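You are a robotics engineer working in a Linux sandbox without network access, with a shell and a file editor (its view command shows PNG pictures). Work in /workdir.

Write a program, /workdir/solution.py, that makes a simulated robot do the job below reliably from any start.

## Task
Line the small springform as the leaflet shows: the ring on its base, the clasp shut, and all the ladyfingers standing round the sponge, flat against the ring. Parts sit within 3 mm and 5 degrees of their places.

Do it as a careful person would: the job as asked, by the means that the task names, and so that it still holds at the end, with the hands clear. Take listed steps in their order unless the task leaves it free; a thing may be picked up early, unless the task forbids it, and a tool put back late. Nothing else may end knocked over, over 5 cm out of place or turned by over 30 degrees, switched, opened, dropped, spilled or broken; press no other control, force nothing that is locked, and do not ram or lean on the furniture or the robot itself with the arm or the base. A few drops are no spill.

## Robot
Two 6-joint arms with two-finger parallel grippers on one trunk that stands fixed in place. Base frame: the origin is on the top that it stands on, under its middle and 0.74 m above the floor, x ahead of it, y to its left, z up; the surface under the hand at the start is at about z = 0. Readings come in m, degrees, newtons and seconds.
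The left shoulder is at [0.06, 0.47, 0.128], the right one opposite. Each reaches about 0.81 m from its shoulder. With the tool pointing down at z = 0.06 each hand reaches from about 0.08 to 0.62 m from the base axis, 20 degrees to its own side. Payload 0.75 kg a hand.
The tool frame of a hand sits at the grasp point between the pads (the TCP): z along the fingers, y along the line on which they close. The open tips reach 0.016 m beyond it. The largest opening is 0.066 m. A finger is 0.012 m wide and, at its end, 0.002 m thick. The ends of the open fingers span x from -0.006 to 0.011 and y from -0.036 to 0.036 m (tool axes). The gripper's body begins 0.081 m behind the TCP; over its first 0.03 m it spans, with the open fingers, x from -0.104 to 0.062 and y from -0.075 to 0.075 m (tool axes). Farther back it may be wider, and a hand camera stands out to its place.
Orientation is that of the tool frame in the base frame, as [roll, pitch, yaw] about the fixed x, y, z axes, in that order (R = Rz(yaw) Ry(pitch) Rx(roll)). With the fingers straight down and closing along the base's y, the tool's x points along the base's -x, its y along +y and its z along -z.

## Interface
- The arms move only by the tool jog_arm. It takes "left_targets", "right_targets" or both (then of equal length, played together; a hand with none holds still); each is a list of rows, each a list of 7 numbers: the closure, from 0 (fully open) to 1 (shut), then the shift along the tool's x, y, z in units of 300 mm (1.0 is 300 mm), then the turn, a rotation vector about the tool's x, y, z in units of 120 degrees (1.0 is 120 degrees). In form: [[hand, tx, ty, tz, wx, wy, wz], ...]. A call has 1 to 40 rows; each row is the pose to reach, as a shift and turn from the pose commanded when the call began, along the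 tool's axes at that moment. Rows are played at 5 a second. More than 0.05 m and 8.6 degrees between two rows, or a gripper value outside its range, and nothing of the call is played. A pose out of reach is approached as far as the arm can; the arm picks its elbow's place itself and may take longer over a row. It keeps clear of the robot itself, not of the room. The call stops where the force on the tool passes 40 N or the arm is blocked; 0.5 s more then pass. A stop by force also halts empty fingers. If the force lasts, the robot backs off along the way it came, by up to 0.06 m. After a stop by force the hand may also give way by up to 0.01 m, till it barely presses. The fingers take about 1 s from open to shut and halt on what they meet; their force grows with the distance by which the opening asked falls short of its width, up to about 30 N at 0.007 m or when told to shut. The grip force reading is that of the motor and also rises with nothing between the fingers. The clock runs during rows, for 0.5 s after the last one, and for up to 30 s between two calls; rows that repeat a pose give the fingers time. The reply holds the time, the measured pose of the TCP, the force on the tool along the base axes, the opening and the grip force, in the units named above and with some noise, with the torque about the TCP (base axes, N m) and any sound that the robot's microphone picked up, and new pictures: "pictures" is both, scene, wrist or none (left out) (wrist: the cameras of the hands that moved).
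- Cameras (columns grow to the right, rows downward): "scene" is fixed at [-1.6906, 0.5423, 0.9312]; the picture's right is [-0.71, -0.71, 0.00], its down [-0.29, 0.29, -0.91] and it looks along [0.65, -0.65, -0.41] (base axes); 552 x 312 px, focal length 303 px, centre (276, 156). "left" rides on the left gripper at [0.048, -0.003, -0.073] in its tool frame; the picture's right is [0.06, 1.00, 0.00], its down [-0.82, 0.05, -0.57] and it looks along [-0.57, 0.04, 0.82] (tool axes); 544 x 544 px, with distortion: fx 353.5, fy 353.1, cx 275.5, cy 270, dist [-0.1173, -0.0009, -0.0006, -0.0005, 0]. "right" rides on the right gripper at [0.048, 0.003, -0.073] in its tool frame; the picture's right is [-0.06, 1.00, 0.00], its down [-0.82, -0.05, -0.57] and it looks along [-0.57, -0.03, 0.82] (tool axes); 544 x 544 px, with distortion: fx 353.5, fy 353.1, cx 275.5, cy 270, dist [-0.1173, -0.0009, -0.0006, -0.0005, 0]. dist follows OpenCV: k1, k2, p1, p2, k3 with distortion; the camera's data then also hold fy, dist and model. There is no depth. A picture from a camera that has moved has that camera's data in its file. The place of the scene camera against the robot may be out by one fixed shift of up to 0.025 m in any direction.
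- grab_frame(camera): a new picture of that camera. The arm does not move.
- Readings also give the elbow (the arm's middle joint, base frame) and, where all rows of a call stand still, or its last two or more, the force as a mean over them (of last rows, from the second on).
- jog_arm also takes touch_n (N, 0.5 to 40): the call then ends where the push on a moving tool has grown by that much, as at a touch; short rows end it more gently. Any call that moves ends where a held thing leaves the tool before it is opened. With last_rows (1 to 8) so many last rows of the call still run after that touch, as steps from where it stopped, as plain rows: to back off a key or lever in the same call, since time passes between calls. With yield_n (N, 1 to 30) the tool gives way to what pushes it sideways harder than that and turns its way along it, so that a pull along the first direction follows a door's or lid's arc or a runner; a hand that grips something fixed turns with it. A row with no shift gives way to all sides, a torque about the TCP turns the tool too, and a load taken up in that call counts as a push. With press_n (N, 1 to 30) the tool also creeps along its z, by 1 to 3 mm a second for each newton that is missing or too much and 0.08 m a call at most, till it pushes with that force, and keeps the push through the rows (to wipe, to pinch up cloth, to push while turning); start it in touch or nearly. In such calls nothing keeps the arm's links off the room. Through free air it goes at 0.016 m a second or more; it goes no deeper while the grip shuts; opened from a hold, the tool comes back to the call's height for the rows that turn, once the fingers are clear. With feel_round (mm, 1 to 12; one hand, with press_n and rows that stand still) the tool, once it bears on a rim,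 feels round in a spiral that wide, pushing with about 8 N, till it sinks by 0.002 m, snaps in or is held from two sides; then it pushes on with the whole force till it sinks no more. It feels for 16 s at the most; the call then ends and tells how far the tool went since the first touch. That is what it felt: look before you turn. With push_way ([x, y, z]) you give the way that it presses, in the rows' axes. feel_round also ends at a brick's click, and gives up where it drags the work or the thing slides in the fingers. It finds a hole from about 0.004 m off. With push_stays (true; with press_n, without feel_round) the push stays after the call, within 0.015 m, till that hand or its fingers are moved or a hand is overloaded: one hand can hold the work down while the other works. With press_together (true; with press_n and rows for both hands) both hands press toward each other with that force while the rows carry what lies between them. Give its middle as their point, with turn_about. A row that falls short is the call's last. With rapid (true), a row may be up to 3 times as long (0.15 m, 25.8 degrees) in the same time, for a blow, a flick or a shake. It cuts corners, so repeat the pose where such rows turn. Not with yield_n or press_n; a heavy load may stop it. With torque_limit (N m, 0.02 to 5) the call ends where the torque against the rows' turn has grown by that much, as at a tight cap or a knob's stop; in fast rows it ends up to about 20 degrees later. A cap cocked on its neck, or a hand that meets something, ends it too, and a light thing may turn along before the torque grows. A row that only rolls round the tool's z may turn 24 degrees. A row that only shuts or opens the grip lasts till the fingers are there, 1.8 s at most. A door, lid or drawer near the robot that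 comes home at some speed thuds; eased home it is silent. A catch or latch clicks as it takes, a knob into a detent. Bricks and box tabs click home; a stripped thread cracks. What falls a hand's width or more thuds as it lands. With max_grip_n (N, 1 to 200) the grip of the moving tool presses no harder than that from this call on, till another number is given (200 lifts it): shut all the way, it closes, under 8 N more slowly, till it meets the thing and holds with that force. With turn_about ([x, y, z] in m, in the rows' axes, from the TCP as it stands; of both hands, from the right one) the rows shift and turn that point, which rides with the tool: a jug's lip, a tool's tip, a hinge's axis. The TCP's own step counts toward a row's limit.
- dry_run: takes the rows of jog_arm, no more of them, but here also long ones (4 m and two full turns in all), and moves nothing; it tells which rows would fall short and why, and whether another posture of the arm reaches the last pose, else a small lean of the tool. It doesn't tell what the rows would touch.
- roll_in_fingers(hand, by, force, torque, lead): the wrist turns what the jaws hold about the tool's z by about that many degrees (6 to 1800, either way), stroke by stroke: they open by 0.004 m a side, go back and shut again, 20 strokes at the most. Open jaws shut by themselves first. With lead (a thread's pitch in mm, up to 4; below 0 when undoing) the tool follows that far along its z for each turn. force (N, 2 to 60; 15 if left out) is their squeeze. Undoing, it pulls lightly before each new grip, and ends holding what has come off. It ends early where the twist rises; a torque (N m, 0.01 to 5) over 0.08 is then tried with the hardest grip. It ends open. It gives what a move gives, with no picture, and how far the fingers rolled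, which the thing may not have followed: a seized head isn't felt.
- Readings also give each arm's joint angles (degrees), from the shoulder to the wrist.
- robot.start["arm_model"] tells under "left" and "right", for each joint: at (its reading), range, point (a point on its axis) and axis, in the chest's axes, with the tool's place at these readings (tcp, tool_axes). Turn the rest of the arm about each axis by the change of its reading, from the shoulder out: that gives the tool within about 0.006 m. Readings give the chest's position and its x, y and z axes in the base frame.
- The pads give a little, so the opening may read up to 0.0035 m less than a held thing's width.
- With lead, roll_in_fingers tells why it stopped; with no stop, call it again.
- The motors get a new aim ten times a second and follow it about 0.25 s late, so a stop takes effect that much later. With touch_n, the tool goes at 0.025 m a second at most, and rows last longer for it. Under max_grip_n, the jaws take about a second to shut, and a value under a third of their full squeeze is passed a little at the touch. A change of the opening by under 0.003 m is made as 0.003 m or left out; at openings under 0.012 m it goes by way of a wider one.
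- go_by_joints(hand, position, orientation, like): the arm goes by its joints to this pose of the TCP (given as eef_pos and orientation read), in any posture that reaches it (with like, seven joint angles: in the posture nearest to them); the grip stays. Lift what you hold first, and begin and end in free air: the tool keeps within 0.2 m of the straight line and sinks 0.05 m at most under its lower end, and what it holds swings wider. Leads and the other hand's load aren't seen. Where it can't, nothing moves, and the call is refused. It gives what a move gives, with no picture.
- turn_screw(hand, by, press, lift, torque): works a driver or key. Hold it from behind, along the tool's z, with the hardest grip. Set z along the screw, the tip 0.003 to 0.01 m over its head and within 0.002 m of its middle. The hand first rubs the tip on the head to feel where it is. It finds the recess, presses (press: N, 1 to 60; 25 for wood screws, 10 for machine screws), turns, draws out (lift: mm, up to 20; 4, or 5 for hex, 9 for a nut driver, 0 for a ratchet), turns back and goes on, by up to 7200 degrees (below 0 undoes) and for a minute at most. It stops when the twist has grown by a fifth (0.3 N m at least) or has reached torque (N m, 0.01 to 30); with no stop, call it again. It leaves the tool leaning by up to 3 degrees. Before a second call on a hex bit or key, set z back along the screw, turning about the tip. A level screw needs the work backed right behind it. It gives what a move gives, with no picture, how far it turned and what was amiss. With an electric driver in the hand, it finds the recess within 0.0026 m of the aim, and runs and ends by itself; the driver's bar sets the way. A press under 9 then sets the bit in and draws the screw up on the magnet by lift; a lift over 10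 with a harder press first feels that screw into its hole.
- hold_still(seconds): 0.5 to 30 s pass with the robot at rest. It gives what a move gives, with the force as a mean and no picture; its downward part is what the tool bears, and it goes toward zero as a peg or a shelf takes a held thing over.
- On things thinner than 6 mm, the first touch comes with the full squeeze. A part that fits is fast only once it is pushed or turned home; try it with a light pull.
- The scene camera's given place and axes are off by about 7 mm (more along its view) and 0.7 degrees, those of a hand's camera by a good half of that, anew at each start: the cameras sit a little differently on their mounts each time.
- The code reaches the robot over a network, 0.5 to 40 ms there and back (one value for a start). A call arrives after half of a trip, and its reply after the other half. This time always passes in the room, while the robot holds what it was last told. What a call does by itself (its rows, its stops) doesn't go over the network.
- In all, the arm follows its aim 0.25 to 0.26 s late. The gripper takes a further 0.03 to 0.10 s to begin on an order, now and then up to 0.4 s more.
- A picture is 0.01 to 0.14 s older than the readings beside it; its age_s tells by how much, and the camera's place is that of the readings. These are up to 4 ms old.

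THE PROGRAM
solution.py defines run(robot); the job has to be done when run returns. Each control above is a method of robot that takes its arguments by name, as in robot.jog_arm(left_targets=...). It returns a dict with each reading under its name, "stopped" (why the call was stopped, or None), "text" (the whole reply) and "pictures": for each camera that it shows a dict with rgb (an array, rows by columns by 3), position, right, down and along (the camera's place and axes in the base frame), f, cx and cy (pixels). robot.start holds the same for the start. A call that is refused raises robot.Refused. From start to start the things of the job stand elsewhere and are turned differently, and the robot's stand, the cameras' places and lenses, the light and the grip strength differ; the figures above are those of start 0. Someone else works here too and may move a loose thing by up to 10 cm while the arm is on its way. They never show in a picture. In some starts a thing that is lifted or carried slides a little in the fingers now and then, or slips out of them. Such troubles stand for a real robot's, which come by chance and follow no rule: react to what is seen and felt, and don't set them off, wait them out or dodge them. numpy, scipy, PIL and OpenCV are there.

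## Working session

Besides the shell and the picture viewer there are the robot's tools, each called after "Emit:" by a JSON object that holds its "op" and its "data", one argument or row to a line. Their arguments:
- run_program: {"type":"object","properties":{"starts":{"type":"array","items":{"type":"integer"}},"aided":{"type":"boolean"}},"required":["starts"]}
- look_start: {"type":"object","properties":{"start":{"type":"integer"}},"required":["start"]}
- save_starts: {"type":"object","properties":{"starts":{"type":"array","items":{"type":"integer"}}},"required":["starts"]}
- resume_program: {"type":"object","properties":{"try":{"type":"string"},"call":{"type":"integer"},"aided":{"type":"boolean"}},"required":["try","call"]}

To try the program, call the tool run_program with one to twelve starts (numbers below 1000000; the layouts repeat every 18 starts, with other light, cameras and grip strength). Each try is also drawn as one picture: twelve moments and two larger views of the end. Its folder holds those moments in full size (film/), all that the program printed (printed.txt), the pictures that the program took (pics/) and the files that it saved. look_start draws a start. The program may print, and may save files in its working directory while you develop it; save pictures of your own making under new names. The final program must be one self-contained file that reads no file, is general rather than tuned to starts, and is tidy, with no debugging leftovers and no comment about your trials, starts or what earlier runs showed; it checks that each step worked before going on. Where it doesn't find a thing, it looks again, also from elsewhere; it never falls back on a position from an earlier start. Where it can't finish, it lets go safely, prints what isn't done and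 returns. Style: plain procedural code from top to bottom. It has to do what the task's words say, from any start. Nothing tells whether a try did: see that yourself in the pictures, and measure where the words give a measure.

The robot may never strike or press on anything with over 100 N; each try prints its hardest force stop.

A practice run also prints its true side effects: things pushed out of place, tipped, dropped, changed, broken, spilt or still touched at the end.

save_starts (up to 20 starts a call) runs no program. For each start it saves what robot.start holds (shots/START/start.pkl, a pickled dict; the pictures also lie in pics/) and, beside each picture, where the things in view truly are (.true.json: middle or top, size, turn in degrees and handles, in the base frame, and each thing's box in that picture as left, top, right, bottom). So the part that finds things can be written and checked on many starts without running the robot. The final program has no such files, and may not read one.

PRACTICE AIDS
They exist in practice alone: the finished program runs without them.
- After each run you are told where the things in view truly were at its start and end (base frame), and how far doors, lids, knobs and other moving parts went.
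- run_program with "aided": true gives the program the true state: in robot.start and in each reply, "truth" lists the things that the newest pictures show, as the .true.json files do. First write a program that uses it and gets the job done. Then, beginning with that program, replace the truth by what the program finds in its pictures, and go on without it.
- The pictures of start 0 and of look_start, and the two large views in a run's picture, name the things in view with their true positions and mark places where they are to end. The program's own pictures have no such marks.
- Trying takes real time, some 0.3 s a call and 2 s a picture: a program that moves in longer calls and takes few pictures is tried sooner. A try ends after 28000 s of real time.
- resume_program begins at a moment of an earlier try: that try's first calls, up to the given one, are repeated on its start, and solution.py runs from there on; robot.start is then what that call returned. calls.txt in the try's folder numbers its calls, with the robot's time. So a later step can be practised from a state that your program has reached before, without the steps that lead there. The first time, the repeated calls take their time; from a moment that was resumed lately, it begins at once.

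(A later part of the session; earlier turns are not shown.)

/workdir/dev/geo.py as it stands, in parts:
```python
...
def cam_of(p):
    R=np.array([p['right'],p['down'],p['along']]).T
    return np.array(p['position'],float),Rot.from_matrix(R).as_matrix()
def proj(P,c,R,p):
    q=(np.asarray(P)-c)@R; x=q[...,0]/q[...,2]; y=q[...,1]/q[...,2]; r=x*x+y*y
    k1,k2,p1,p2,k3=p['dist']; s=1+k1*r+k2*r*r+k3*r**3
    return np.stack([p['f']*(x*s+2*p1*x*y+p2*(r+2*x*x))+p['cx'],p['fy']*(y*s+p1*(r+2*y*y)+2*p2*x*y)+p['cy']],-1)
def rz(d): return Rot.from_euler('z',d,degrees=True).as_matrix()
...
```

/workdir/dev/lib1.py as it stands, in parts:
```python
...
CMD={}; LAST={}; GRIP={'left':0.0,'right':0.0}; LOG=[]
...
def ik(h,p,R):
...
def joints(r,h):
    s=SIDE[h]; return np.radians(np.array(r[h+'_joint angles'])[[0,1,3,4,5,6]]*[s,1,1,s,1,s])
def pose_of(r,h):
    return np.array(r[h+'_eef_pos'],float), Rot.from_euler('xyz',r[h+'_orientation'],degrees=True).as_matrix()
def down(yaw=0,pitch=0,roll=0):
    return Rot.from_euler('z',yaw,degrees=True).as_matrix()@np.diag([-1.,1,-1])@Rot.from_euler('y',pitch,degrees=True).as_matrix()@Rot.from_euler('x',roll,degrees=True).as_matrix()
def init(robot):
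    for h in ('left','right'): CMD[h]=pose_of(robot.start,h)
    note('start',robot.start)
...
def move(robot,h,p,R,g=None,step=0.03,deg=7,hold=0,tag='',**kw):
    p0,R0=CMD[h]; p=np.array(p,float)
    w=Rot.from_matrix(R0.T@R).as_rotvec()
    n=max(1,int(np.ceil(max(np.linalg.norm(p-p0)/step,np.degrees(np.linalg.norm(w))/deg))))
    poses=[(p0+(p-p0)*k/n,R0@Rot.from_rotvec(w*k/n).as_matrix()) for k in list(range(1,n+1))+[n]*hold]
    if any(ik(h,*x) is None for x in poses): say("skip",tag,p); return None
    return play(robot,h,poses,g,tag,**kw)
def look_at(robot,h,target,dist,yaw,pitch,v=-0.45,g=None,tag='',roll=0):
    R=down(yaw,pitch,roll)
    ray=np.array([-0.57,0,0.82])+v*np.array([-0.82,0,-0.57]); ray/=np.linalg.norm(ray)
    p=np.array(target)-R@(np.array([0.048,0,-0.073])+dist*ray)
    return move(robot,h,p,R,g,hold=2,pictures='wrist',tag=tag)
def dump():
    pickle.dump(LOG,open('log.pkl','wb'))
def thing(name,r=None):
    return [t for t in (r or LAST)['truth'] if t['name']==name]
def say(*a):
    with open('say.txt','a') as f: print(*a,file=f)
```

Emit:
{"op": "run_program", "data": {
  "starts": [0],
  "aided": true
}}

```text
start 0: the program ran to its end; ended at 610 s after 586 calls; force stops 0; side effects: none; picture: runs/005_start0/film.png
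truly, at the start (base frame, m): small pan base middle [0.344, 0.09, 0.015], turned -75.0 degrees; small pan ring middle [0.309, 0.411, 0.026], turned -70.0 degrees; ladyfinger middle [0.356, -0.295, 0.052], turned -180.0 degrees; ladyfinger middle [0.356, -0.259, 0.052], turned -180.0 degrees; ladyfinger middle [0.356, -0.223, 0.052], turned -180.0 degrees; ladyfinger middle [0.356, -0.187, 0.052], turned -180.0 degrees; ladyfinger middle [0.356, -0.151, 0.052], turned -180.0 degrees; ladyfinger middle [0.356, -0.115, 0.052], turned -180.0 degrees; ladyfinger middle [0.3, -0.295, 0.052], turned -180.0 degrees; ladyfinger middle [0.3, -0.259, 0.052], turned -180.0 degrees; ladyfinger middle [0.3, -0.223, 0.052], turned -180.0 degrees; ladyfinger middle [0.3, -0.187, 0.052], turned -180.0 degrees; ladyfinger middle [0.3, -0.151, 0.052], turned -180.0 degrees; ladyfinger middle [0.3, -0.115, 0.052], turned -180.0 degrees; striped tea towel middle [0.37, -0.43, 0.023], its own corners [[0.37, -0.462, 0.001], [0.48, -0.37, 0.009], [0.367, -0.375, 0.039], [0.214, -0.519, 0.001]], 21% lying open; springform leaflet middle [0.562, 0.089, 0.133], turned -90.0 degrees
truly, at the end (base frame, m): small pan base middle [0.344, 0.09, 0.015], turned -75.0 degrees; small pan ring middle [0.309, 0.411, 0.026], turned -70.0 degrees; ladyfinger middle [0.356, -0.259, 0.052], turned -180.0 degrees; ladyfinger middle [0.356, -0.223, 0.052], turned -180.0 degrees; ladyfinger middle [0.356, -0.187, 0.052], turned -180.0 degrees; ladyfinger middle [0.356, -0.151, 0.052], turned -180.0 degrees; ladyfinger middle [0.356, -0.115, 0.052], turned -180.0 degrees; ladyfinger middle [0.3, -0.187, 0.052], turned -180.0 degrees; ladyfinger middle [0.3, -0.151, 0.052], turned -180.0 degrees;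 ladyfinger middle [0.3, -0.115, 0.052], turned -180.0 degrees; biscuit rack middle [0.328, -0.205, 0.015], turned -90.0 degrees; springform leaflet middle [0.562, 0.089, 0.133], turned -90.0 degrees; cream bakery box right lid wing middle [0.195, -0.062, -0.308], turned to 0.0 degrees (shut 90.0, open 0.0); cream bakery box lid middle [0.288, -0.06, -0.308], turned to 0.0 degrees (shut 90.0, open 0.0); striped tea towel middle [0.37, -0.43, 0.023], its own corners [[0.37, -0.462, 0.001], [0.48, -0.37, 0.009], [0.367, -0.375, 0.039], [0.214, -0.519, 0.001]], 21% lying open; cream bakery box back wall middle [0.288, 0.033, -0.308], turned to -0.0 degrees (shut 90.0, open 0.0)
truly, parts that move: cream bakery box right lid wing turns from 90 (shut) to 0 (open) degrees: 0 at the start, 0 to 0 on the way, 0 at the end; cream bakery box lid turns from 90 (shut) to 0 (open) degrees: 0 at the start, 0 to 0 on the way, 0 at the end; cream bakery box back wall turns from 90 (shut) to 0 (open) degrees: -0 at the start, -0 to -0 on the way, -0 at the end
```

```bash
cd /workdir/dev; python3 -c "import matplotlib; print(matplotlib.__version__)"; ls ../runs
```

```text
002_start1
003_start0
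004_start0
004_start4
005_start0Traceback (most recent call last):
  File "<string>", line 1, in <module>
    import matplotlib; print(matplotlib.__version__)
    ^^^^^^^^^^^^^^^^^
ModuleNotFoundError: No module named 'matplotlib'
```

```bash
cd /workdir/dev; cat > plot.py <<'E'
import numpy as np, cv2
COL=[(200,60,0),(0,140,0),(0,0,220),(180,0,180),(0,150,220),(120,120,0),(0,0,0)]
def panel(series,w=400,h=300,title='',lines=True):
    im=np.full((h,w,3),255,np.uint8)
    X=np.concatenate([np.ravel(s[0]) for s in series]); Y=np.concatenate([np.ravel(s[1]) for s in series])
    x0,x1,y0,y1=X.min(),X.max()+1e-9,Y.min(),Y.max()+1e-9
    for k,(x,y) in enumerate(series):
        P=np.c_[45+(np.array(x)-x0)/(x1-x0)*(w-55),h-20-(np.array(y)-y0)/(y1-y0)*(h-40)].round().astype(np.int32)
        if lines: cv2.polylines(im,[P],False,COL[k%7],1,cv2.LINE_AA)
        for p in P: cv2.circle(im,tuple(map(int,p)),1 if lines else 2,COL[k%7],-1)
    for t,p in [(title,(50,12)),('%.2f'%y1,(0,24)),('%.2f'%y0,(0,h-20)),('%.2f'%x0,(40,h-4)),('%.2f'%x1,(w-50,h-4))]: cv2.putText(im,t,p,0,0.4,(0,0,0),1,cv2.LINE_AA)
    return im
def sheet(ims,n,name='../pics/a.png'):
    ims=list(ims)
    while len(ims)%n: ims.append(np.zeros_like(ims[0]))
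    cv2.imwrite(name,np.vstack([np.hstack(ims[i:i+n]) for i in range(0,len(ims),n)]))
E
cat > t4.py <<'E'
from lib1 import *
from plot import *
L=pickle.load(open('../runs/005_start0/log.pkl','rb')); h='right'
q0=ik(h,*L[2]['cmd'][h]); ims=[]
for j in range(6):
    S=[r for r in L if r['tag']=='j%d'%j]
    c=np.degrees([ik(h,*r['cmd'][h])-q0 for r in S]); m=np.degrees([(ik(h,*pose_of(r,h))+joints(r,h))/2-q0 for r in S])
    ims.append(panel([(c[:,j],m[:,k]) for k in range(6)],title='j%d'%j))
sheet(ims,3)
for t in sorted({r['tag'] for r in L if r['tag'].startswith('dith')}):
    S=[r for r in L if r['tag']==t]
    e=np.array([pose_of(r,h)[0]-r['cmd'][h][0] for r in S])*1000; m=np.degrees([(ik(h,*pose_of(r,h))+joints(r,h))/2-q0 for r in S])
    print(t,e.mean(0),e.std(0),m.mean(0),m.std(0))
for t in ('down0.002','down0.01'):
    S=[r for r in L if r['tag']==t]
    e=(np.array([pose_of(r,h)[0]-r['cmd'][h][0] for r in S])*1000).reshape(5,7,3); m=np.degrees([(ik(h,*pose_of(r,h))+joints(r,h))/2-ik(h,*r['cmd'][h]) for r in S]).reshape(5,7,6)
    print(t); print(np.c_[e.mean(0),e.std(0),m.mean(0),m.std(0)])
E
python3 t4.py
```

```text
dith0.0_4_1 [ 2.95 -4.66 -6.42] [1.92 1.23 2.53] [-0.16  0.26  0.88 -0.9  -0.15 -0.21] [0.23 0.54 0.42 0.12 0.13 0.27]
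dith0.6_6_1 [ 3.27 -4.33 -6.15] [1.   1.14 2.69] [-0.17  0.33  0.71 -0.94 -0.06 -0.14] [0.12 0.47 0.28 0.07 0.14 0.15]
dith0.8_8_2 [ 3.32 -4.44 -6.61] [0.58 0.65 0.88] [-0.22  0.34  0.78 -0.84 -0.13 -0.14] [0.04 0.14 0.19 0.06 0.09 0.1 ]
dith1.0_10_1 [ 3.45 -4.07 -7.2 ] [0.55 0.69 1.7 ] [-0.19  0.47  0.7  -0.9  -0.12 -0.16] [0.09 0.22 0.18 0.09 0.16 0.13]
dith1.2_20_1 [ 3.17 -4.51 -6.22] [0.52 0.37 1.91] [-0.2   0.29  0.78 -0.87 -0.08 -0.15] [0.06 0.21 0.1  0.08 0.11 0.08]
dith1.6_12_1 [ 3.22 -4.16 -6.68] [0.53 0.74 1.79] [-0.21  0.38  0.75 -0.84 -0.13 -0.16] [0.07 0.18 0.14 0.08 0.14 0.14]
down0.002
[[ 3.02 -3.58 -7.72  1.93  2.12  2.02 -0.14  0.55  0.66 -0.86 -0.17 -0.01  0.33  0.63  0.59  0.18  0.23  0.31]
 [ 3.42 -2.6  -3.52  1.3   0.61  3.39 -0.13  0.24  0.34 -0.87 -0.07  0.01  0.24  0.47  0.07  0.15  0.1   0.24]
 [ 3.44 -2.8  -1.34  1.4   0.38  2.13 -0.15 -0.03  0.35 -0.86 -0.05 -0.02  0.23  0.28  0.18  0.16  0.16  0.25]
 [ 3.66 -2.66  0.9   1.13  0.83  0.65 -0.17 -0.29  0.27 -0.9   0.01 -0.02  0.2   0.11  0.17  0.11  0.17  0.22]
 [ 4.02 -2.46  1.46  1.11  0.35  0.52 -0.2  -0.27  0.18 -0.89  0.06 -0.02  0.17  0.11  0.18  0.09  0.2   0.17]
 [ 4.02 -2.44  1.24  1.21  0.21  0.55 -0.21 -0.25  0.15 -0.89  0.07 -0.02  0.16  0.1   0.26  0.1   0.23  0.19]
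 [ 4.04 -2.48  1.1   1.06  0.29  0.37 -0.21 -0.24  0.18 -0.91  0.06 -0.01  0.15  0.1   0.2   0.1   0.16  0.16]]
down0.01
[[ 3.02 -5.3  -7.6   1.47  1.    3.85 -0.28  0.23  1.14 -0.74 -0.33 -0.32  0.17  0.6   0.41  0.14  0.2   0.31]
 [ 3.96 -2.98 -1.78  0.85  0.48  3.02 -0.28  0.02  0.32 -0.75 -0.02 -0.32  0.15  0.4   0.08  0.12  0.06  0.21]
 [ 4.04 -2.84  0.1   0.86  0.68  2.   -0.28 -0.17  0.23 -0.76  0.04 -0.28  0.15  0.17  0.21  0.12  0.19  0.2 ]
 [ 4.22 -2.58  1.32  0.89  0.55  0.53 -0.3  -0.26  0.16 -0.74  0.08 -0.3   0.14  0.12  0.25  0.12  0.2   0.2 ]
 [ 4.34 -2.38  1.34  0.87  0.48  0.3  -0.3  -0.26  0.14 -0.75  0.04 -0.32  0.14  0.11  0.16  0.12  0.15  0.2 ]
 [ 4.12 -2.78  1.4   0.64  0.72  0.68 -0.31 -0.32  0.22 -0.75  0.06 -0.29  0.12  0.16  0.17  0.1   0.13  0.22]
 [ 4.14 -2.88  1.    0.72  0.7   0.59 -0.32 -0.3   0.29 -0.76 -0.01 -0.3   0.13  0.13  0.17  0.11  0.13  0.21]]
```

View /workdir/pics/a.png

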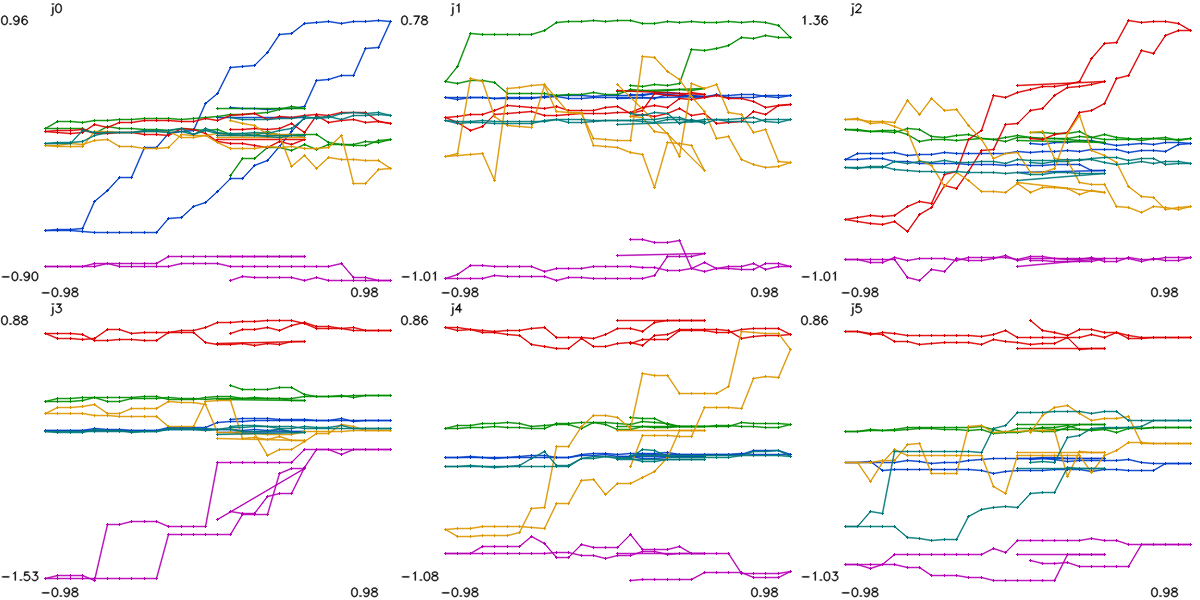

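```bash
cd /workdir/dev; cat > t5.py <<'E'
from geo import *
from plot import sheet
L=pickle.load(open('../runs/004_start4/log.pkl','rb'))
ims=[]
for i,r in enumerate(L[:31]):
    if r['tag'] in('leaf','base','ring','rack'):
        im=cv2.resize(list(r['pictures'].values())[0]['rgb'][:400,:,::-1],(272,200),interpolation=cv2.INTER_AREA); cv2.putText(im,str(i),(3,190),0,0.6,(0,255,255),2); ims.append(im)
sheet(ims,6)
E
python3 t5.py
```

```text
(no output)
```

View /workdir/pics/a.png

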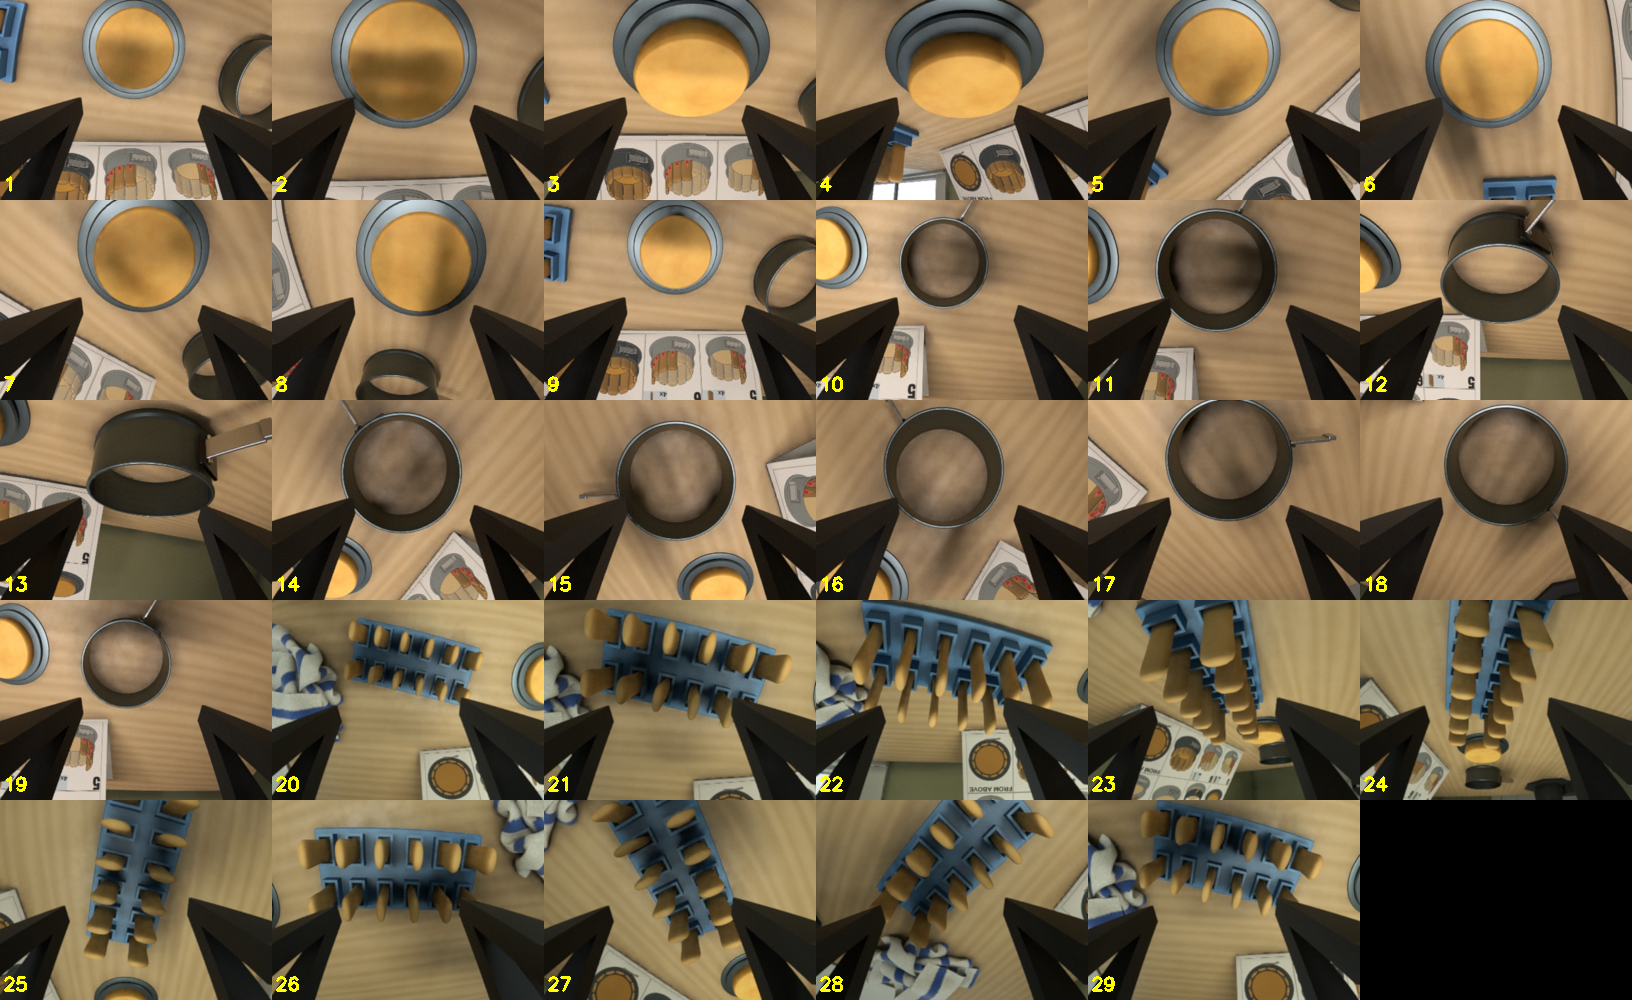

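```bash
cd /workdir/dev; cat > fitc.py <<'E'
from geo import *
from plot import sheet
def samp(img,uv):
    s=uv.shape[:-1]; u=uv.reshape(-1,s[-1],2).astype(np.float32)
    o=cv2.remap(img,u[...,0],u[...,1],cv2.INTER_CUBIC,borderMode=cv2.BORDER_REPLICATE)
    return o.reshape(s+img.shape[2:])
def fingers(rgb):
    m=(rgb.max(2)<62).astype(np.uint8); m[:180]=0; m=cv2.morphologyEx(m,cv2.MORPH_OPEN,np.ones((9,9)))
    k=np.zeros_like(m); cv2.fillPoly(k,[np.array([[0,215],[185,165],[190,235],[70,544],[0,544]]),np.array([[544,225],[375,170],[370,245],[480,544],[544,544]])],1)
    return k
def views(run,tag,name,rng=None):
    L=pickle.load(open(f'../runs/{run}/log.pkl','rb')); V=[]
    for i,r in enumerate(L):
        if r['tag']==tag and r.get('pictures'):
            h,p=list(r['pictures'].items())[0]; t=[t for t in r['truth'] if t['name']==name][0]
            c,R=cam_of(p); O=rz(t['yaw']); o=np.r_[t['centre'][:2],0]
            V.append(dict(i=i,h=h,r=r,p=p,c=O.T@(c-o)*1000,R=O.T@R,O=O,o=o,img=p['rgb'].astype(np.float32),mask=fingers(p['rgb'])))
            V[-1]['c0'],V[-1]['R0']=V[-1]['c'].copy(),V[-1]['R'].copy()
    return V
def upd(v,x):
    D=Rot.from_rotvec(x[3:6],degrees=True).as_matrix(); return D@v['c']+x[:3],D@v['R']
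A=np.radians(np.arange(0,360,2.))
def circ(r,z,A=A): return np.c_[r*np.cos(A),r*np.sin(A),z+0*A]
def un(v,P,T,c=None,R=None):
    c=v['c'] if c is None else c; R=v['R'] if R is None else R
    u=proj(P,c,R,v['p']); t=proj(P+0.1*T,c,R,v['p'])-u; t/=np.linalg.norm(t,axis=-1,keepdims=True)
    ok=(u.min(-1)>4)&(u.max(-1)<539); ui=np.clip(u,0,543).astype(int); ok&=v['mask'][ui[...,1],ui[...,0]]==0
    return u,np.stack([-t[...,1],t[...,0]],-1),ok
TC=np.c_[-np.sin(A),np.cos(A),0*A]
def find(v,u,n,reach,w=None):
    s=np.arange(-reach-1,reach+1.01,0.5); t=np.c_[n[:,1],-n[:,0]]
    pr=sum(samp(v['img'],u[:,None]+s[None,:,None]*n[:,None]+k*t[:,None]) for k in(-1,0,1))/3
    g=pr[:,2:]-pr[:,:-2]; g=np.linalg.norm(g,axis=2) if w is None else g@np.array(w,float); s=s[1:-1]
    k=g[:,1:-1].argmax(1)+1; i=np.arange(len(u)); a,b,c=g[i,k-1],g[i,k],g[i,k+1]
    return s[k]+0.25*np.clip((a-c)/np.minimum(a-2*b+c,-1e-6),-1,1),(b>3)&(b>=a)&(b>=c)
def coarse(v,items):
    F=np.log(cv2.GaussianBlur(v['img'],(0,0),2)+8); best=None
    sh=np.stack(np.meshgrid(np.arange(-50,51,2.),np.arange(-50,51,2.)),-1).reshape(-1,2); sc=0
    for P,T,w in items:
        u,n,ok=un(v,P,T); f=(F@np.array(w,np.float32)); u,n=u[ok],n[ok]
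        sc=sc+np.clip(samp(f,sh[:,None]+u+3*n)-samp(f,sh[:,None]+u-3*n),-.4,.4).sum(1)
    d=sh[sc.argmax()]; P=np.vstack([i[0] for i in items]); u=proj(P,v['c'],v['R'],v['p'])+d
    s=least_squares(lambda x:(proj(P,v['c'],v['R']@Rot.from_rotvec([x[0],x[1],0]).as_matrix(),v['p'])-u).ravel(),[0,0]).x
    v['R']=v['R']@Rot.from_rotvec([s[0],s[1],0]).as_matrix()
def vis(c,P,solids):
    ok=np.ones(len(P),bool)
    for r0,r1,z0,z1 in solids:
        t0=np.clip((z0-P[:,2])/(c[2]-P[:,2]),0,1); t1=np.clip((z1-P[:,2])/(c[2]-P[:,2]),0,1)
        t=t0[:,None]+(t1-t0)[:,None]*np.linspace(0,1,30); r=np.linalg.norm(P[:,None,:2]+t[...,None]*(c-P)[:,None,:2],axis=2)
        ok&=~((t1>t0)&(r.min(1)<r1)&(r.max(1)>r0))
    return ok
def near(c,r): return (c[0]*np.cos(A)+c[1]*np.sin(A)-r)/c[2]
def bundle(V,G,free,model,reaches):
    for reach in reaches:
        obs=[]
        for v in V:
            o=[]
            for k,(P,T,w,ok) in enumerate(model(G,v['c'])):
                u,n,ok2=un(v,P,T); d,ok3=find(v,u,n,reach,w); ok=ok&ok2&ok3; o.append((u+d[:,None]*n,n,ok))
            obs.append(o)
        fr=free if reach<4 else []
        def res(x,split=False):
            g=dict(G); g.update({k:G[k]+d for k,d in zip(fr,x)}); out=[]
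            for j,(v,o) in enumerate(zip(V,obs)):
                y=x[len(fr)+6*j:][:6]; c,R=upd(v,y)
                out.append([((proj(m[0][ok],c,R,v['p'])-u[ok])*n[ok]).sum(1) for m,(u,n,ok) in zip(model(g,v['c'],False),o)]+[y*0.3])
            return out if split else np.concatenate([a for o in out for a in o])
        s=least_squares(res,np.zeros(len(fr)+6*len(V)),loss='cauchy',f_scale=max(.4,reach/4),max_nfev=8); rs=res(s.x,True)
        for k,d in zip(fr,s.x): G[k]+=d
        for j,v in enumerate(V): v['c'],v['R']=upd(v,s.x[len(fr)+6*j:][:6])
    print({k:round(float(x),2) for k,x in G.items()})
    for v,o in zip(V,rs): print(v['i'],'dpos',(v['O']@(v['c']-v['c0'])).round(1),'drot',(v['O']@Rot.from_matrix(v['R']@v['R0'].T).as_rotvec(degrees=True)).round(2),' '.join('%d:%.2f/%.2f'%(len(a),np.median(a),1.48*np.median(abs(a-np.median(a)))) if len(a) else '-' for a in o[:-1]))
def tomo(V,rs,zs,solids):
    out=np.zeros((len(zs),len(rs)))
    for v in V:
        for a in A[::3]:
            P=np.stack(np.broadcast_arrays(rs[None]*np.cos(a),rs[None]*np.sin(a),zs[:,None]),-1)
            u,n,ok=un(v,P,np.array([-np.sin(a),np.cos(a),0]))
            if ok.all(): out+=np.minimum(np.linalg.norm(samp(v['img'],u+.5*n)-samp(v['img'],u-.5*n),axis=-1),40)
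    im=cv2.applyColorMap((255*out/out.max()).astype(np.uint8)[::-1],cv2.COLORMAP_TURBO)
    for r in range(0,100,5):
        if rs[0]<=r<=rs[-1]:
            for z in range(0,100,5):
                if zs[0]<=z<=zs[-1]: p=(int(np.argmin(abs(rs-r))),len(zs)-1-int(np.argmin(abs(zs-z)))); cv2.circle(im,p,1,(255,255,255),-1); cv2.putText(im,f'{r},{z}',p,0,.3,(255,255,255))
    return im
if __name__=='__main__':
    def base(G,c,v=True):
        so=[(0,G['rs']-.6,0,G['zs']-.6),(0,59,0,10)]
        a=circ(70,G['zf']); b=circ(G['rs'],G['zs']); d=circ(G['rb'],G['zd']); e=circ(70,0)
        if not v: return [(a,),(b,),(d,),(e,)]
        return [(a,TC,(1,0,-1),vis(c,a,so)&(near(c,70)<0)),(b,TC,(-1,0,1),near(c,48)<-.05),(d,TC,(-1,0,1),near(c,48)>.05),(e,TC,(1,.5,0),near(c,70)>.15)]
    V=views('004_start4','base','small pan base')+views('004_start0','base','small pan base')
    G=dict(rs=48,zs=29.5,zf=4,rb=48,zd=12)
    for v in V: coarse(v,[(P[ok],T[ok],w) for P,T,w,ok in base(G,v['c'])[:3] if ok.any()])
    bundle(V,G,list(G),base,[12,8,5,3,3,2,2])
    cv2.imwrite('../pics/a.png',tomo(V,np.arange(40,75,.05),np.arange(-2,34,.05),[]))
E
time python3 fitc.py
```

```text
{'rs': 48.11, 'zs': 24.64, 'zf': -0.85, 'rb': 48.01, 'zd': 8.5}
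1 dpos [ -3.4 -12.6 -10.8] drot [ 3.53 -3.87  0.07] 147:-0.02/0.16 180:0.03/0.19 - -
2 dpos [ -2.9 -10.3 -11.6] drot [ 3.63 -3.98  0.35] 114:-0.13/0.15 155:0.12/0.25 - -
3 dpos [ 3.4 -3.8 -3.4] drot [ 0.09 -2.37 -3.3 ] 64:-0.03/0.49 91:-0.02/0.25 61:0.02/0.20 2:-0.13/0.12
4 dpos [  0.1 -10.6  -2.3] drot [ 2.04 -0.42 -2.01] 54:0.21/0.42 80:-0.05/0.25 65:0.02/0.39 24:-0.13/0.12
5 dpos [-4.8 -9.5 -7.6] drot [ 2.61 -4.32  1.06] 134:-0.04/0.21 176:0.02/0.15 - -
6 dpos [-5.8 -6.7 -3.8] drot [ 2.12 -4.32  1.57] 148:-0.03/0.15 166:0.04/0.14 - -
7 dpos [ -0.1  -7.2 -10.5] drot [ 2.62 -3.82 -1.03] 130:0.02/0.19 137:-0.01/0.18 - -
8 dpos [-1.7 -6.2 -8.8] drot [ 2.54 -3.66 -3.03] 133:0.06/0.20 133:-0.06/0.16 - -
9 dpos [-1.1 -9.1 -9.8] drot [ 2.65 -4.06  0.28] 156:-0.04/0.18 123:0.04/0.16 3:-0.06/0.07 -
1 dpos [ 1.5 -0.7 -2.2] drot [-1.74  0.66 -0.8 ] 180:0.07/0.18 180:-0.08/0.17 - -
2 dpos [ 1.6 -1.3 -2.7] drot [-1.75  0.78 -0.89] 131:-0.05/0.24 164:0.03/0.19 - -
3 dpos [4.2 2.  2.9] drot [-2.21  3.03 -0.58] 47:0.07/0.31 62:-0.05/0.28 69:-0.09/0.24 53:0.03/0.28
4 dpos [3.8 0.6 2.5] drot [-0.44  2.73 -1.19] 33:0.11/0.53 71:-0.05/0.39 66:0.01/0.26 26:-0.09/0.24
5 dpos [-1.9  1.2 -3. ] drot [-1.72  1.33 -1.13] 123:0.02/0.26 101:-0.06/0.19 17:0.12/0.18 -
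6 dpos [-3.6  4.3 -4.2] drot [-1.4   1.2  -1.17] 101:0.01/0.12 101:0.00/0.15 - -
7 dpos [3.8 4.4 0.3] drot [-2.68  1.09 -0.76] 99:0.03/0.34 91:-0.04/0.19 52:0.02/0.17 -
8 dpos [ 4.5  6.4 -0.3] drot [-2.36  0.86 -0.71] 112:0.06/0.22 76:-0.09/0.27 47:-0.00/0.12 -
9 dpos [ 1.2  1.3 -1.6] drot [-1.86  0.99 -0.78] 107:0.03/0.21 80:-0.07/0.16 53:0.01/0.17 -
real	1m54.989s
user	2m6.474s
sys	0m3.360s
```

View /workdir/pics/a.png

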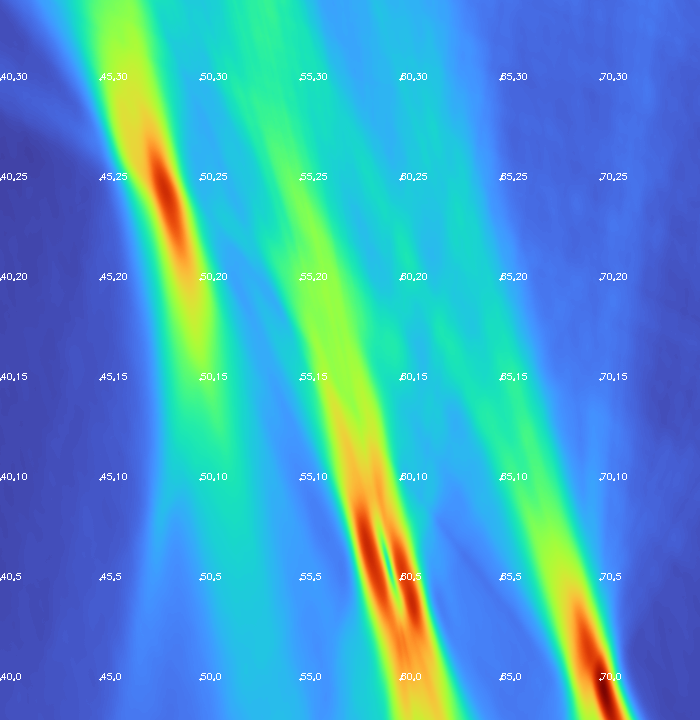

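```bash
cd /workdir; cat > dev/e4.py <<'E'
def dry(robot,h,p,R):
    p0,R0=CMD[h]
    r=robot.dry_run(**{h+'_targets':[[float(x) for x in [GRIP[h],*(R0.T@(np.array(p)-p0)/0.3),*(Rot.from_matrix(R0.T@R).as_rotvec(degrees=True)/120)]]]})
    return r['text']
def run(robot):
    init(robot)
    for h in CMD: CMD[h]=(CMD[h][0]+[0,0,0.005],down(0))
    try:
        c=np.array([0.562,0.089,0.133])+[-0.05,-0.155,-0.075]
        look_at(robot,'left',c,0.15,-15,-25,v=-0.25,tag='leaf')
        move(robot,'left',[0.3,0.25,0.2],down(0))
        look_at(robot,'right',[0.08,-0.1,0],0.36,130,-15,v=-0.2,tag='pole')
        look_at(robot,'right',[0.05,-0.2,0],0.36,170,-15,v=-0.2,tag='pole')
        move(robot,'right',[0.2,-0.2,0.2],down(90))
        for p in [(0.2,0,0.08),(0.16,0,0.08),(0.13,-0.02,0.08),(0.12,-0.08,0.08),(0.1,-0.12,0.08),(0.08,-0.05,0.08),(0.13,-0.25,0.08)]:
            for y in (-30,60,150): say(p,y,dry(robot,'right',p,down(y)))
        move(robot,'right',[0.14,-0.25,0.13],down(90))
        move(robot,'left',[0.17,0.25,0.08],down(0))
        for g in (0,0.25,0.5,0.7,0.85,1.0):
            for h in CMD: move(robot,h,*CMD[h],g=g,hold=3,pictures='wrist',tag='grip')
        look_at(robot,'left',[0.344,0.09,0.015],0.17,0,0,tag='base')
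        look_at(robot,'left',[0.344,0.09,0.015],0.17,0,-10,tag='base')
        b=np.array(thing('small pan base')[0]['centre']); d=np.array([0.2,0.02,0.015])-b; d/=np.linalg.norm(d); R=down(np.degrees(np.arctan2(-d[1],-d[0])))
        move(robot,'left',b-0.065*d+[0,0,0.06],R,g=0)
        move(robot,'left',b-0.065*d+[0,0,0.027],R,step=0.01,pictures='wrist')
        move(robot,'left',b+0.12*d+[0,0,0.027],R,step=0.006,pictures='wrist')
        move(robot,'left',b+0.1*d+[0,0,0.15],R,pictures='wrist')
    finally:
        dump()
E
cat dev/lib1.py dev/e4.py > solution.py
```

```text
(no output)
```

Emit:
{"op": "run_program", "data": {
  "starts": [0],
  "aided": true
}}

```text
start 0: the program ran to its end; ended at 49 s after 45 calls; force stops 0; side effects: none; picture: runs/006_start0/film.png
truly, at the start (base frame, m): small pan base middle [0.344, 0.09, 0.015], turned -75.0 degrees; small pan ring middle [0.309, 0.411, 0.026], turned -70.0 degrees; ladyfinger middle [0.356, -0.295, 0.052], turned -180.0 degrees; ladyfinger middle [0.356, -0.259, 0.052], turned -180.0 degrees; ladyfinger middle [0.356, -0.223, 0.052], turned -180.0 degrees; ladyfinger middle [0.356, -0.187, 0.052], turned -180.0 degrees; ladyfinger middle [0.356, -0.151, 0.052], turned -180.0 degrees; ladyfinger middle [0.356, -0.115, 0.052], turned -180.0 degrees; ladyfinger middle [0.3, -0.295, 0.052], turned -180.0 degrees; ladyfinger middle [0.3, -0.259, 0.052], turned -180.0 degrees; ladyfinger middle [0.3, -0.223, 0.052], turned -180.0 degrees; ladyfinger middle [0.3, -0.187, 0.052], turned -180.0 degrees; ladyfinger middle [0.3, -0.151, 0.052], turned -180.0 degrees; ladyfinger middle [0.3, -0.115, 0.052], turned -180.0 degrees; striped tea towel middle [0.37, -0.43, 0.023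], its own corners [[0.37, -0.462, 0.001], [0.48, -0.37, 0.009], [0.367, -0.375, 0.039], [0.214, -0.519, 0.001]], 21% lying open; springform leaflet middle [0.562, 0.089, 0.133], turned -90.0 degrees
truly, at the end (base frame, m): small pan base middle [0.203, 0.107, 0.015], turned -77.0 degrees; small pan ring middle [0.309, 0.411, 0.026], turned -70.0 degrees; ladyfinger middle [0.356, -0.259, 0.052], turned -180.0 degrees; ladyfinger middle [0.356, -0.223, 0.052], turned -180.0 degrees; ladyfinger middle [0.356, -0.187, 0.052], turned -180.0 degrees; ladyfinger middle [0.356, -0.151, 0.052], turned -180.0 degrees; ladyfinger middle [0.356, -0.115, 0.052], turned -180.0 degrees; ladyfinger middle [0.3, -0.295, 0.052], turned -180.0 degrees; ladyfinger middle [0.3, -0.259, 0.052], turned -180.0 degrees; ladyfinger middle [0.3, -0.223, 0.052], turned -180.0 degrees; ladyfinger middle [0.3, -0.187, 0.052], turned -180.0 degrees; ladyfinger middle [0.3, -0.151, 0.052], turned -180.0 degrees; ladyfinger middle [0.3, -0.115, 0.052], turned -180.0 degrees; biscuit rack middle [0.328, -0.205, 0.015], turned -90.0 degrees; striped tea towel middle [0.37, -0.43, 0.023], its own corners [[0.37, -0.462, 0.001], [0.48, -0.37, 0.009], [0.367, -0.375, 0.039], [0.214, -0.519, 0.001]], 21% lying open; springform leaflet middle [0.562, 0.089, 0.133], turned -90.0 degrees
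truly, parts that move: small pan clasp turns from 0 (shut) to 90 (open) degrees: 90 at the start, 90 to 90 on the way, 90 at the end; cream bakery box right front ear turns from 90 (shut) to 0 (open) degrees: -0 at the start, -0 to -0 on the way, -0 at the end; cream bakery box front wall turns from 90 (shut) to 0 (open) degrees: -0 at the start, -0 to -0 on the way, -0 at the end; cream bakery box right side turns from 90 (shut) to 0 (open) degrees: 0 at the start, 0 to 0 on the way, 0 at the end; cream bakery box inner wall turns from 90 (shut) to 0 (open) degrees: 0 at the start, 0 to 0 on the way, 0 at the end; cream bakery box back wall turns from 90 (shut) to 0 (open) degrees: -0 at the start, -0 to -0 on the way, -0 at the end
```

```bash
cd /workdir/dev; cut -c1-220 ../runs/006_start0/say.txt | grep -v grip; cat > show.py <<'E'
import sys,pickle,cv2,glob,numpy as np
from plot import sheet
run=glob.glob(f'../runs/{sys.argv[1]}*')[0]; L=pickle.load(open(run+'/log.pkl','rb')); n=int(sys.argv[2]); k=float(sys.argv[3]); H=int(sys.argv[4]); ims=[]
for i,r in enumerate(L):
    if len(sys.argv)==5 or str(i) in sys.argv[5:] or r['tag'] in sys.argv[5:]:
        for h,p in (r.get('pictures') or {}).items():
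            if h!='scene':
                im=cv2.resize(p['rgb'][:H,:,::-1],None,fx=k,fy=k,interpolation=cv2.INTER_AREA); cv2.putText(im,f"{i}{h[0]} {r['tag']}",(3,im.shape[0]-6),0,0.5,(0,255,255),1); ims.append(im)
sheet(ims,n)
E
python3 show.py 006 3 0.8 544 leaf pole 9 13 15
```

```text
skip leaf [ 0.48 -0.06  0.12]
1  left t 1.9 err mm [ 1.8 -1.3 -1.9] deg [ 0.7  1.1 -0.3] F [5.2, -5.4, 1.9] w 0.0661 0.0 None []
2 pole right t 6.7 err mm [-0.2 -2.6 -1. ] deg [-0.7  0.2 -0.3] F [0.4, 0.5, 3.1] w 0.0661 0.1 None []
3 pole right t 8.8 err mm [-3.6 -1.7 -4.2] deg [-1.1  0.5  0. ] F [-5.0, -2.7, -3.8] w 0.0661 0.0 None []
4  right t 11.8 err mm [ 0.4 -4.1 -3.6] deg [-1.   0.4  0.1] F [-1.9, -5.6, -2.0] w 0.0661 0.0 None []
(0.2, 0, 0.08) -30 every row is in reach
(0.2, 0, 0.08) 60 every row is in reach
(0.2, 0, 0.08) 150 every row is in reach
(0.16, 0, 0.08) -30 every row is in reach
(0.16, 0, 0.08) 60 every row is in reach
(0.16, 0, 0.08) 150 every row is in reach
(0.13, -0.02, 0.08) -30 every row is in reach
(0.13, -0.02, 0.08) 60 every row is in reach
(0.13, -0.02, 0.08) 150 every row is in reach
(0.12, -0.08, 0.08) -30 every row is in reach
(0.12, -0.08, 0.08) 60 every row is in reach
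(0.12, -0.08, 0.08) 150 every row is in reach
(0.1, -0.12, 0.08) -30 every row is in reach
(0.1, -0.12, 0.08) 60 every row is in reach
(0.1, -0.12, 0.08) 150 every row is in reach
(0.08, -0.05, 0.08) -30 every row is in reach
(0.08, -0.05, 0.08) 60 every row is in reach
(0.08, -0.05, 0.08) 150 right hand would fall short: row 1 (row 1: the arm would meet the robot's body; short by 0.012 m and 3.0 degrees; no clear posture reaches the last pose from here; it does with the tool turned by 
(0.13, -0.25, 0.08) -30 every row is in reach
(0.13, -0.25, 0.08) 60 every row is in reach
(0.13, -0.25, 0.08) 150 every row is in reach
5  right t 13.6 err mm [ 0.2 -1.1 -1.7] deg [-1.1  0.2 -0. ] F [2.8, 3.8, 1.0] w 0.0661 0.0 None []
6  left t 15.3 err mm [3.1 3.2 3. ] deg [ 0.7  0.6 -0.4] F [4.3, -5.1, 0.1] w 0.0661 0.1 None []
19 base left t 36.2 err mm [-4.4  3.4 -3. ] deg [ 1.   0.8 -0.4] F [-7.8, 8.7, -1.7] w 0.0 23.6 None []
20 base left t 37.5 err mm [ 0.8  2.2 -8.8] deg [ 1.5  1.3 -0.5] F [7.2, -10.2, 0.2] w 0.0 22.9 None []
21  left t 38.9 err mm [-3.2  3.7 -2.7] deg [ 1.   0.8 -0.8] F [-8.5, 8.6, -1.4] w 0.0661 0.0 None []
22  left t 40.2 err mm [-0.2  0.3  3.7] deg [ 0.4  0.3 -0.5] F [3.0, -2.9, 5.7] w 0.0661 0.0 None []
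23  left t 47.0 err mm [11.9  6.6  2.8] deg [ 0.6 -0.3  0.5] F [4.5, -1.3, 6.5] w 0.0661 0.1 None []
24  left t 48.5 err mm [ -3.4   2.2 -13.2] deg [ 2.3  1.  -0.2] F [-0.6, 0.8, -5.7] w 0.0661 0.0 None []
```

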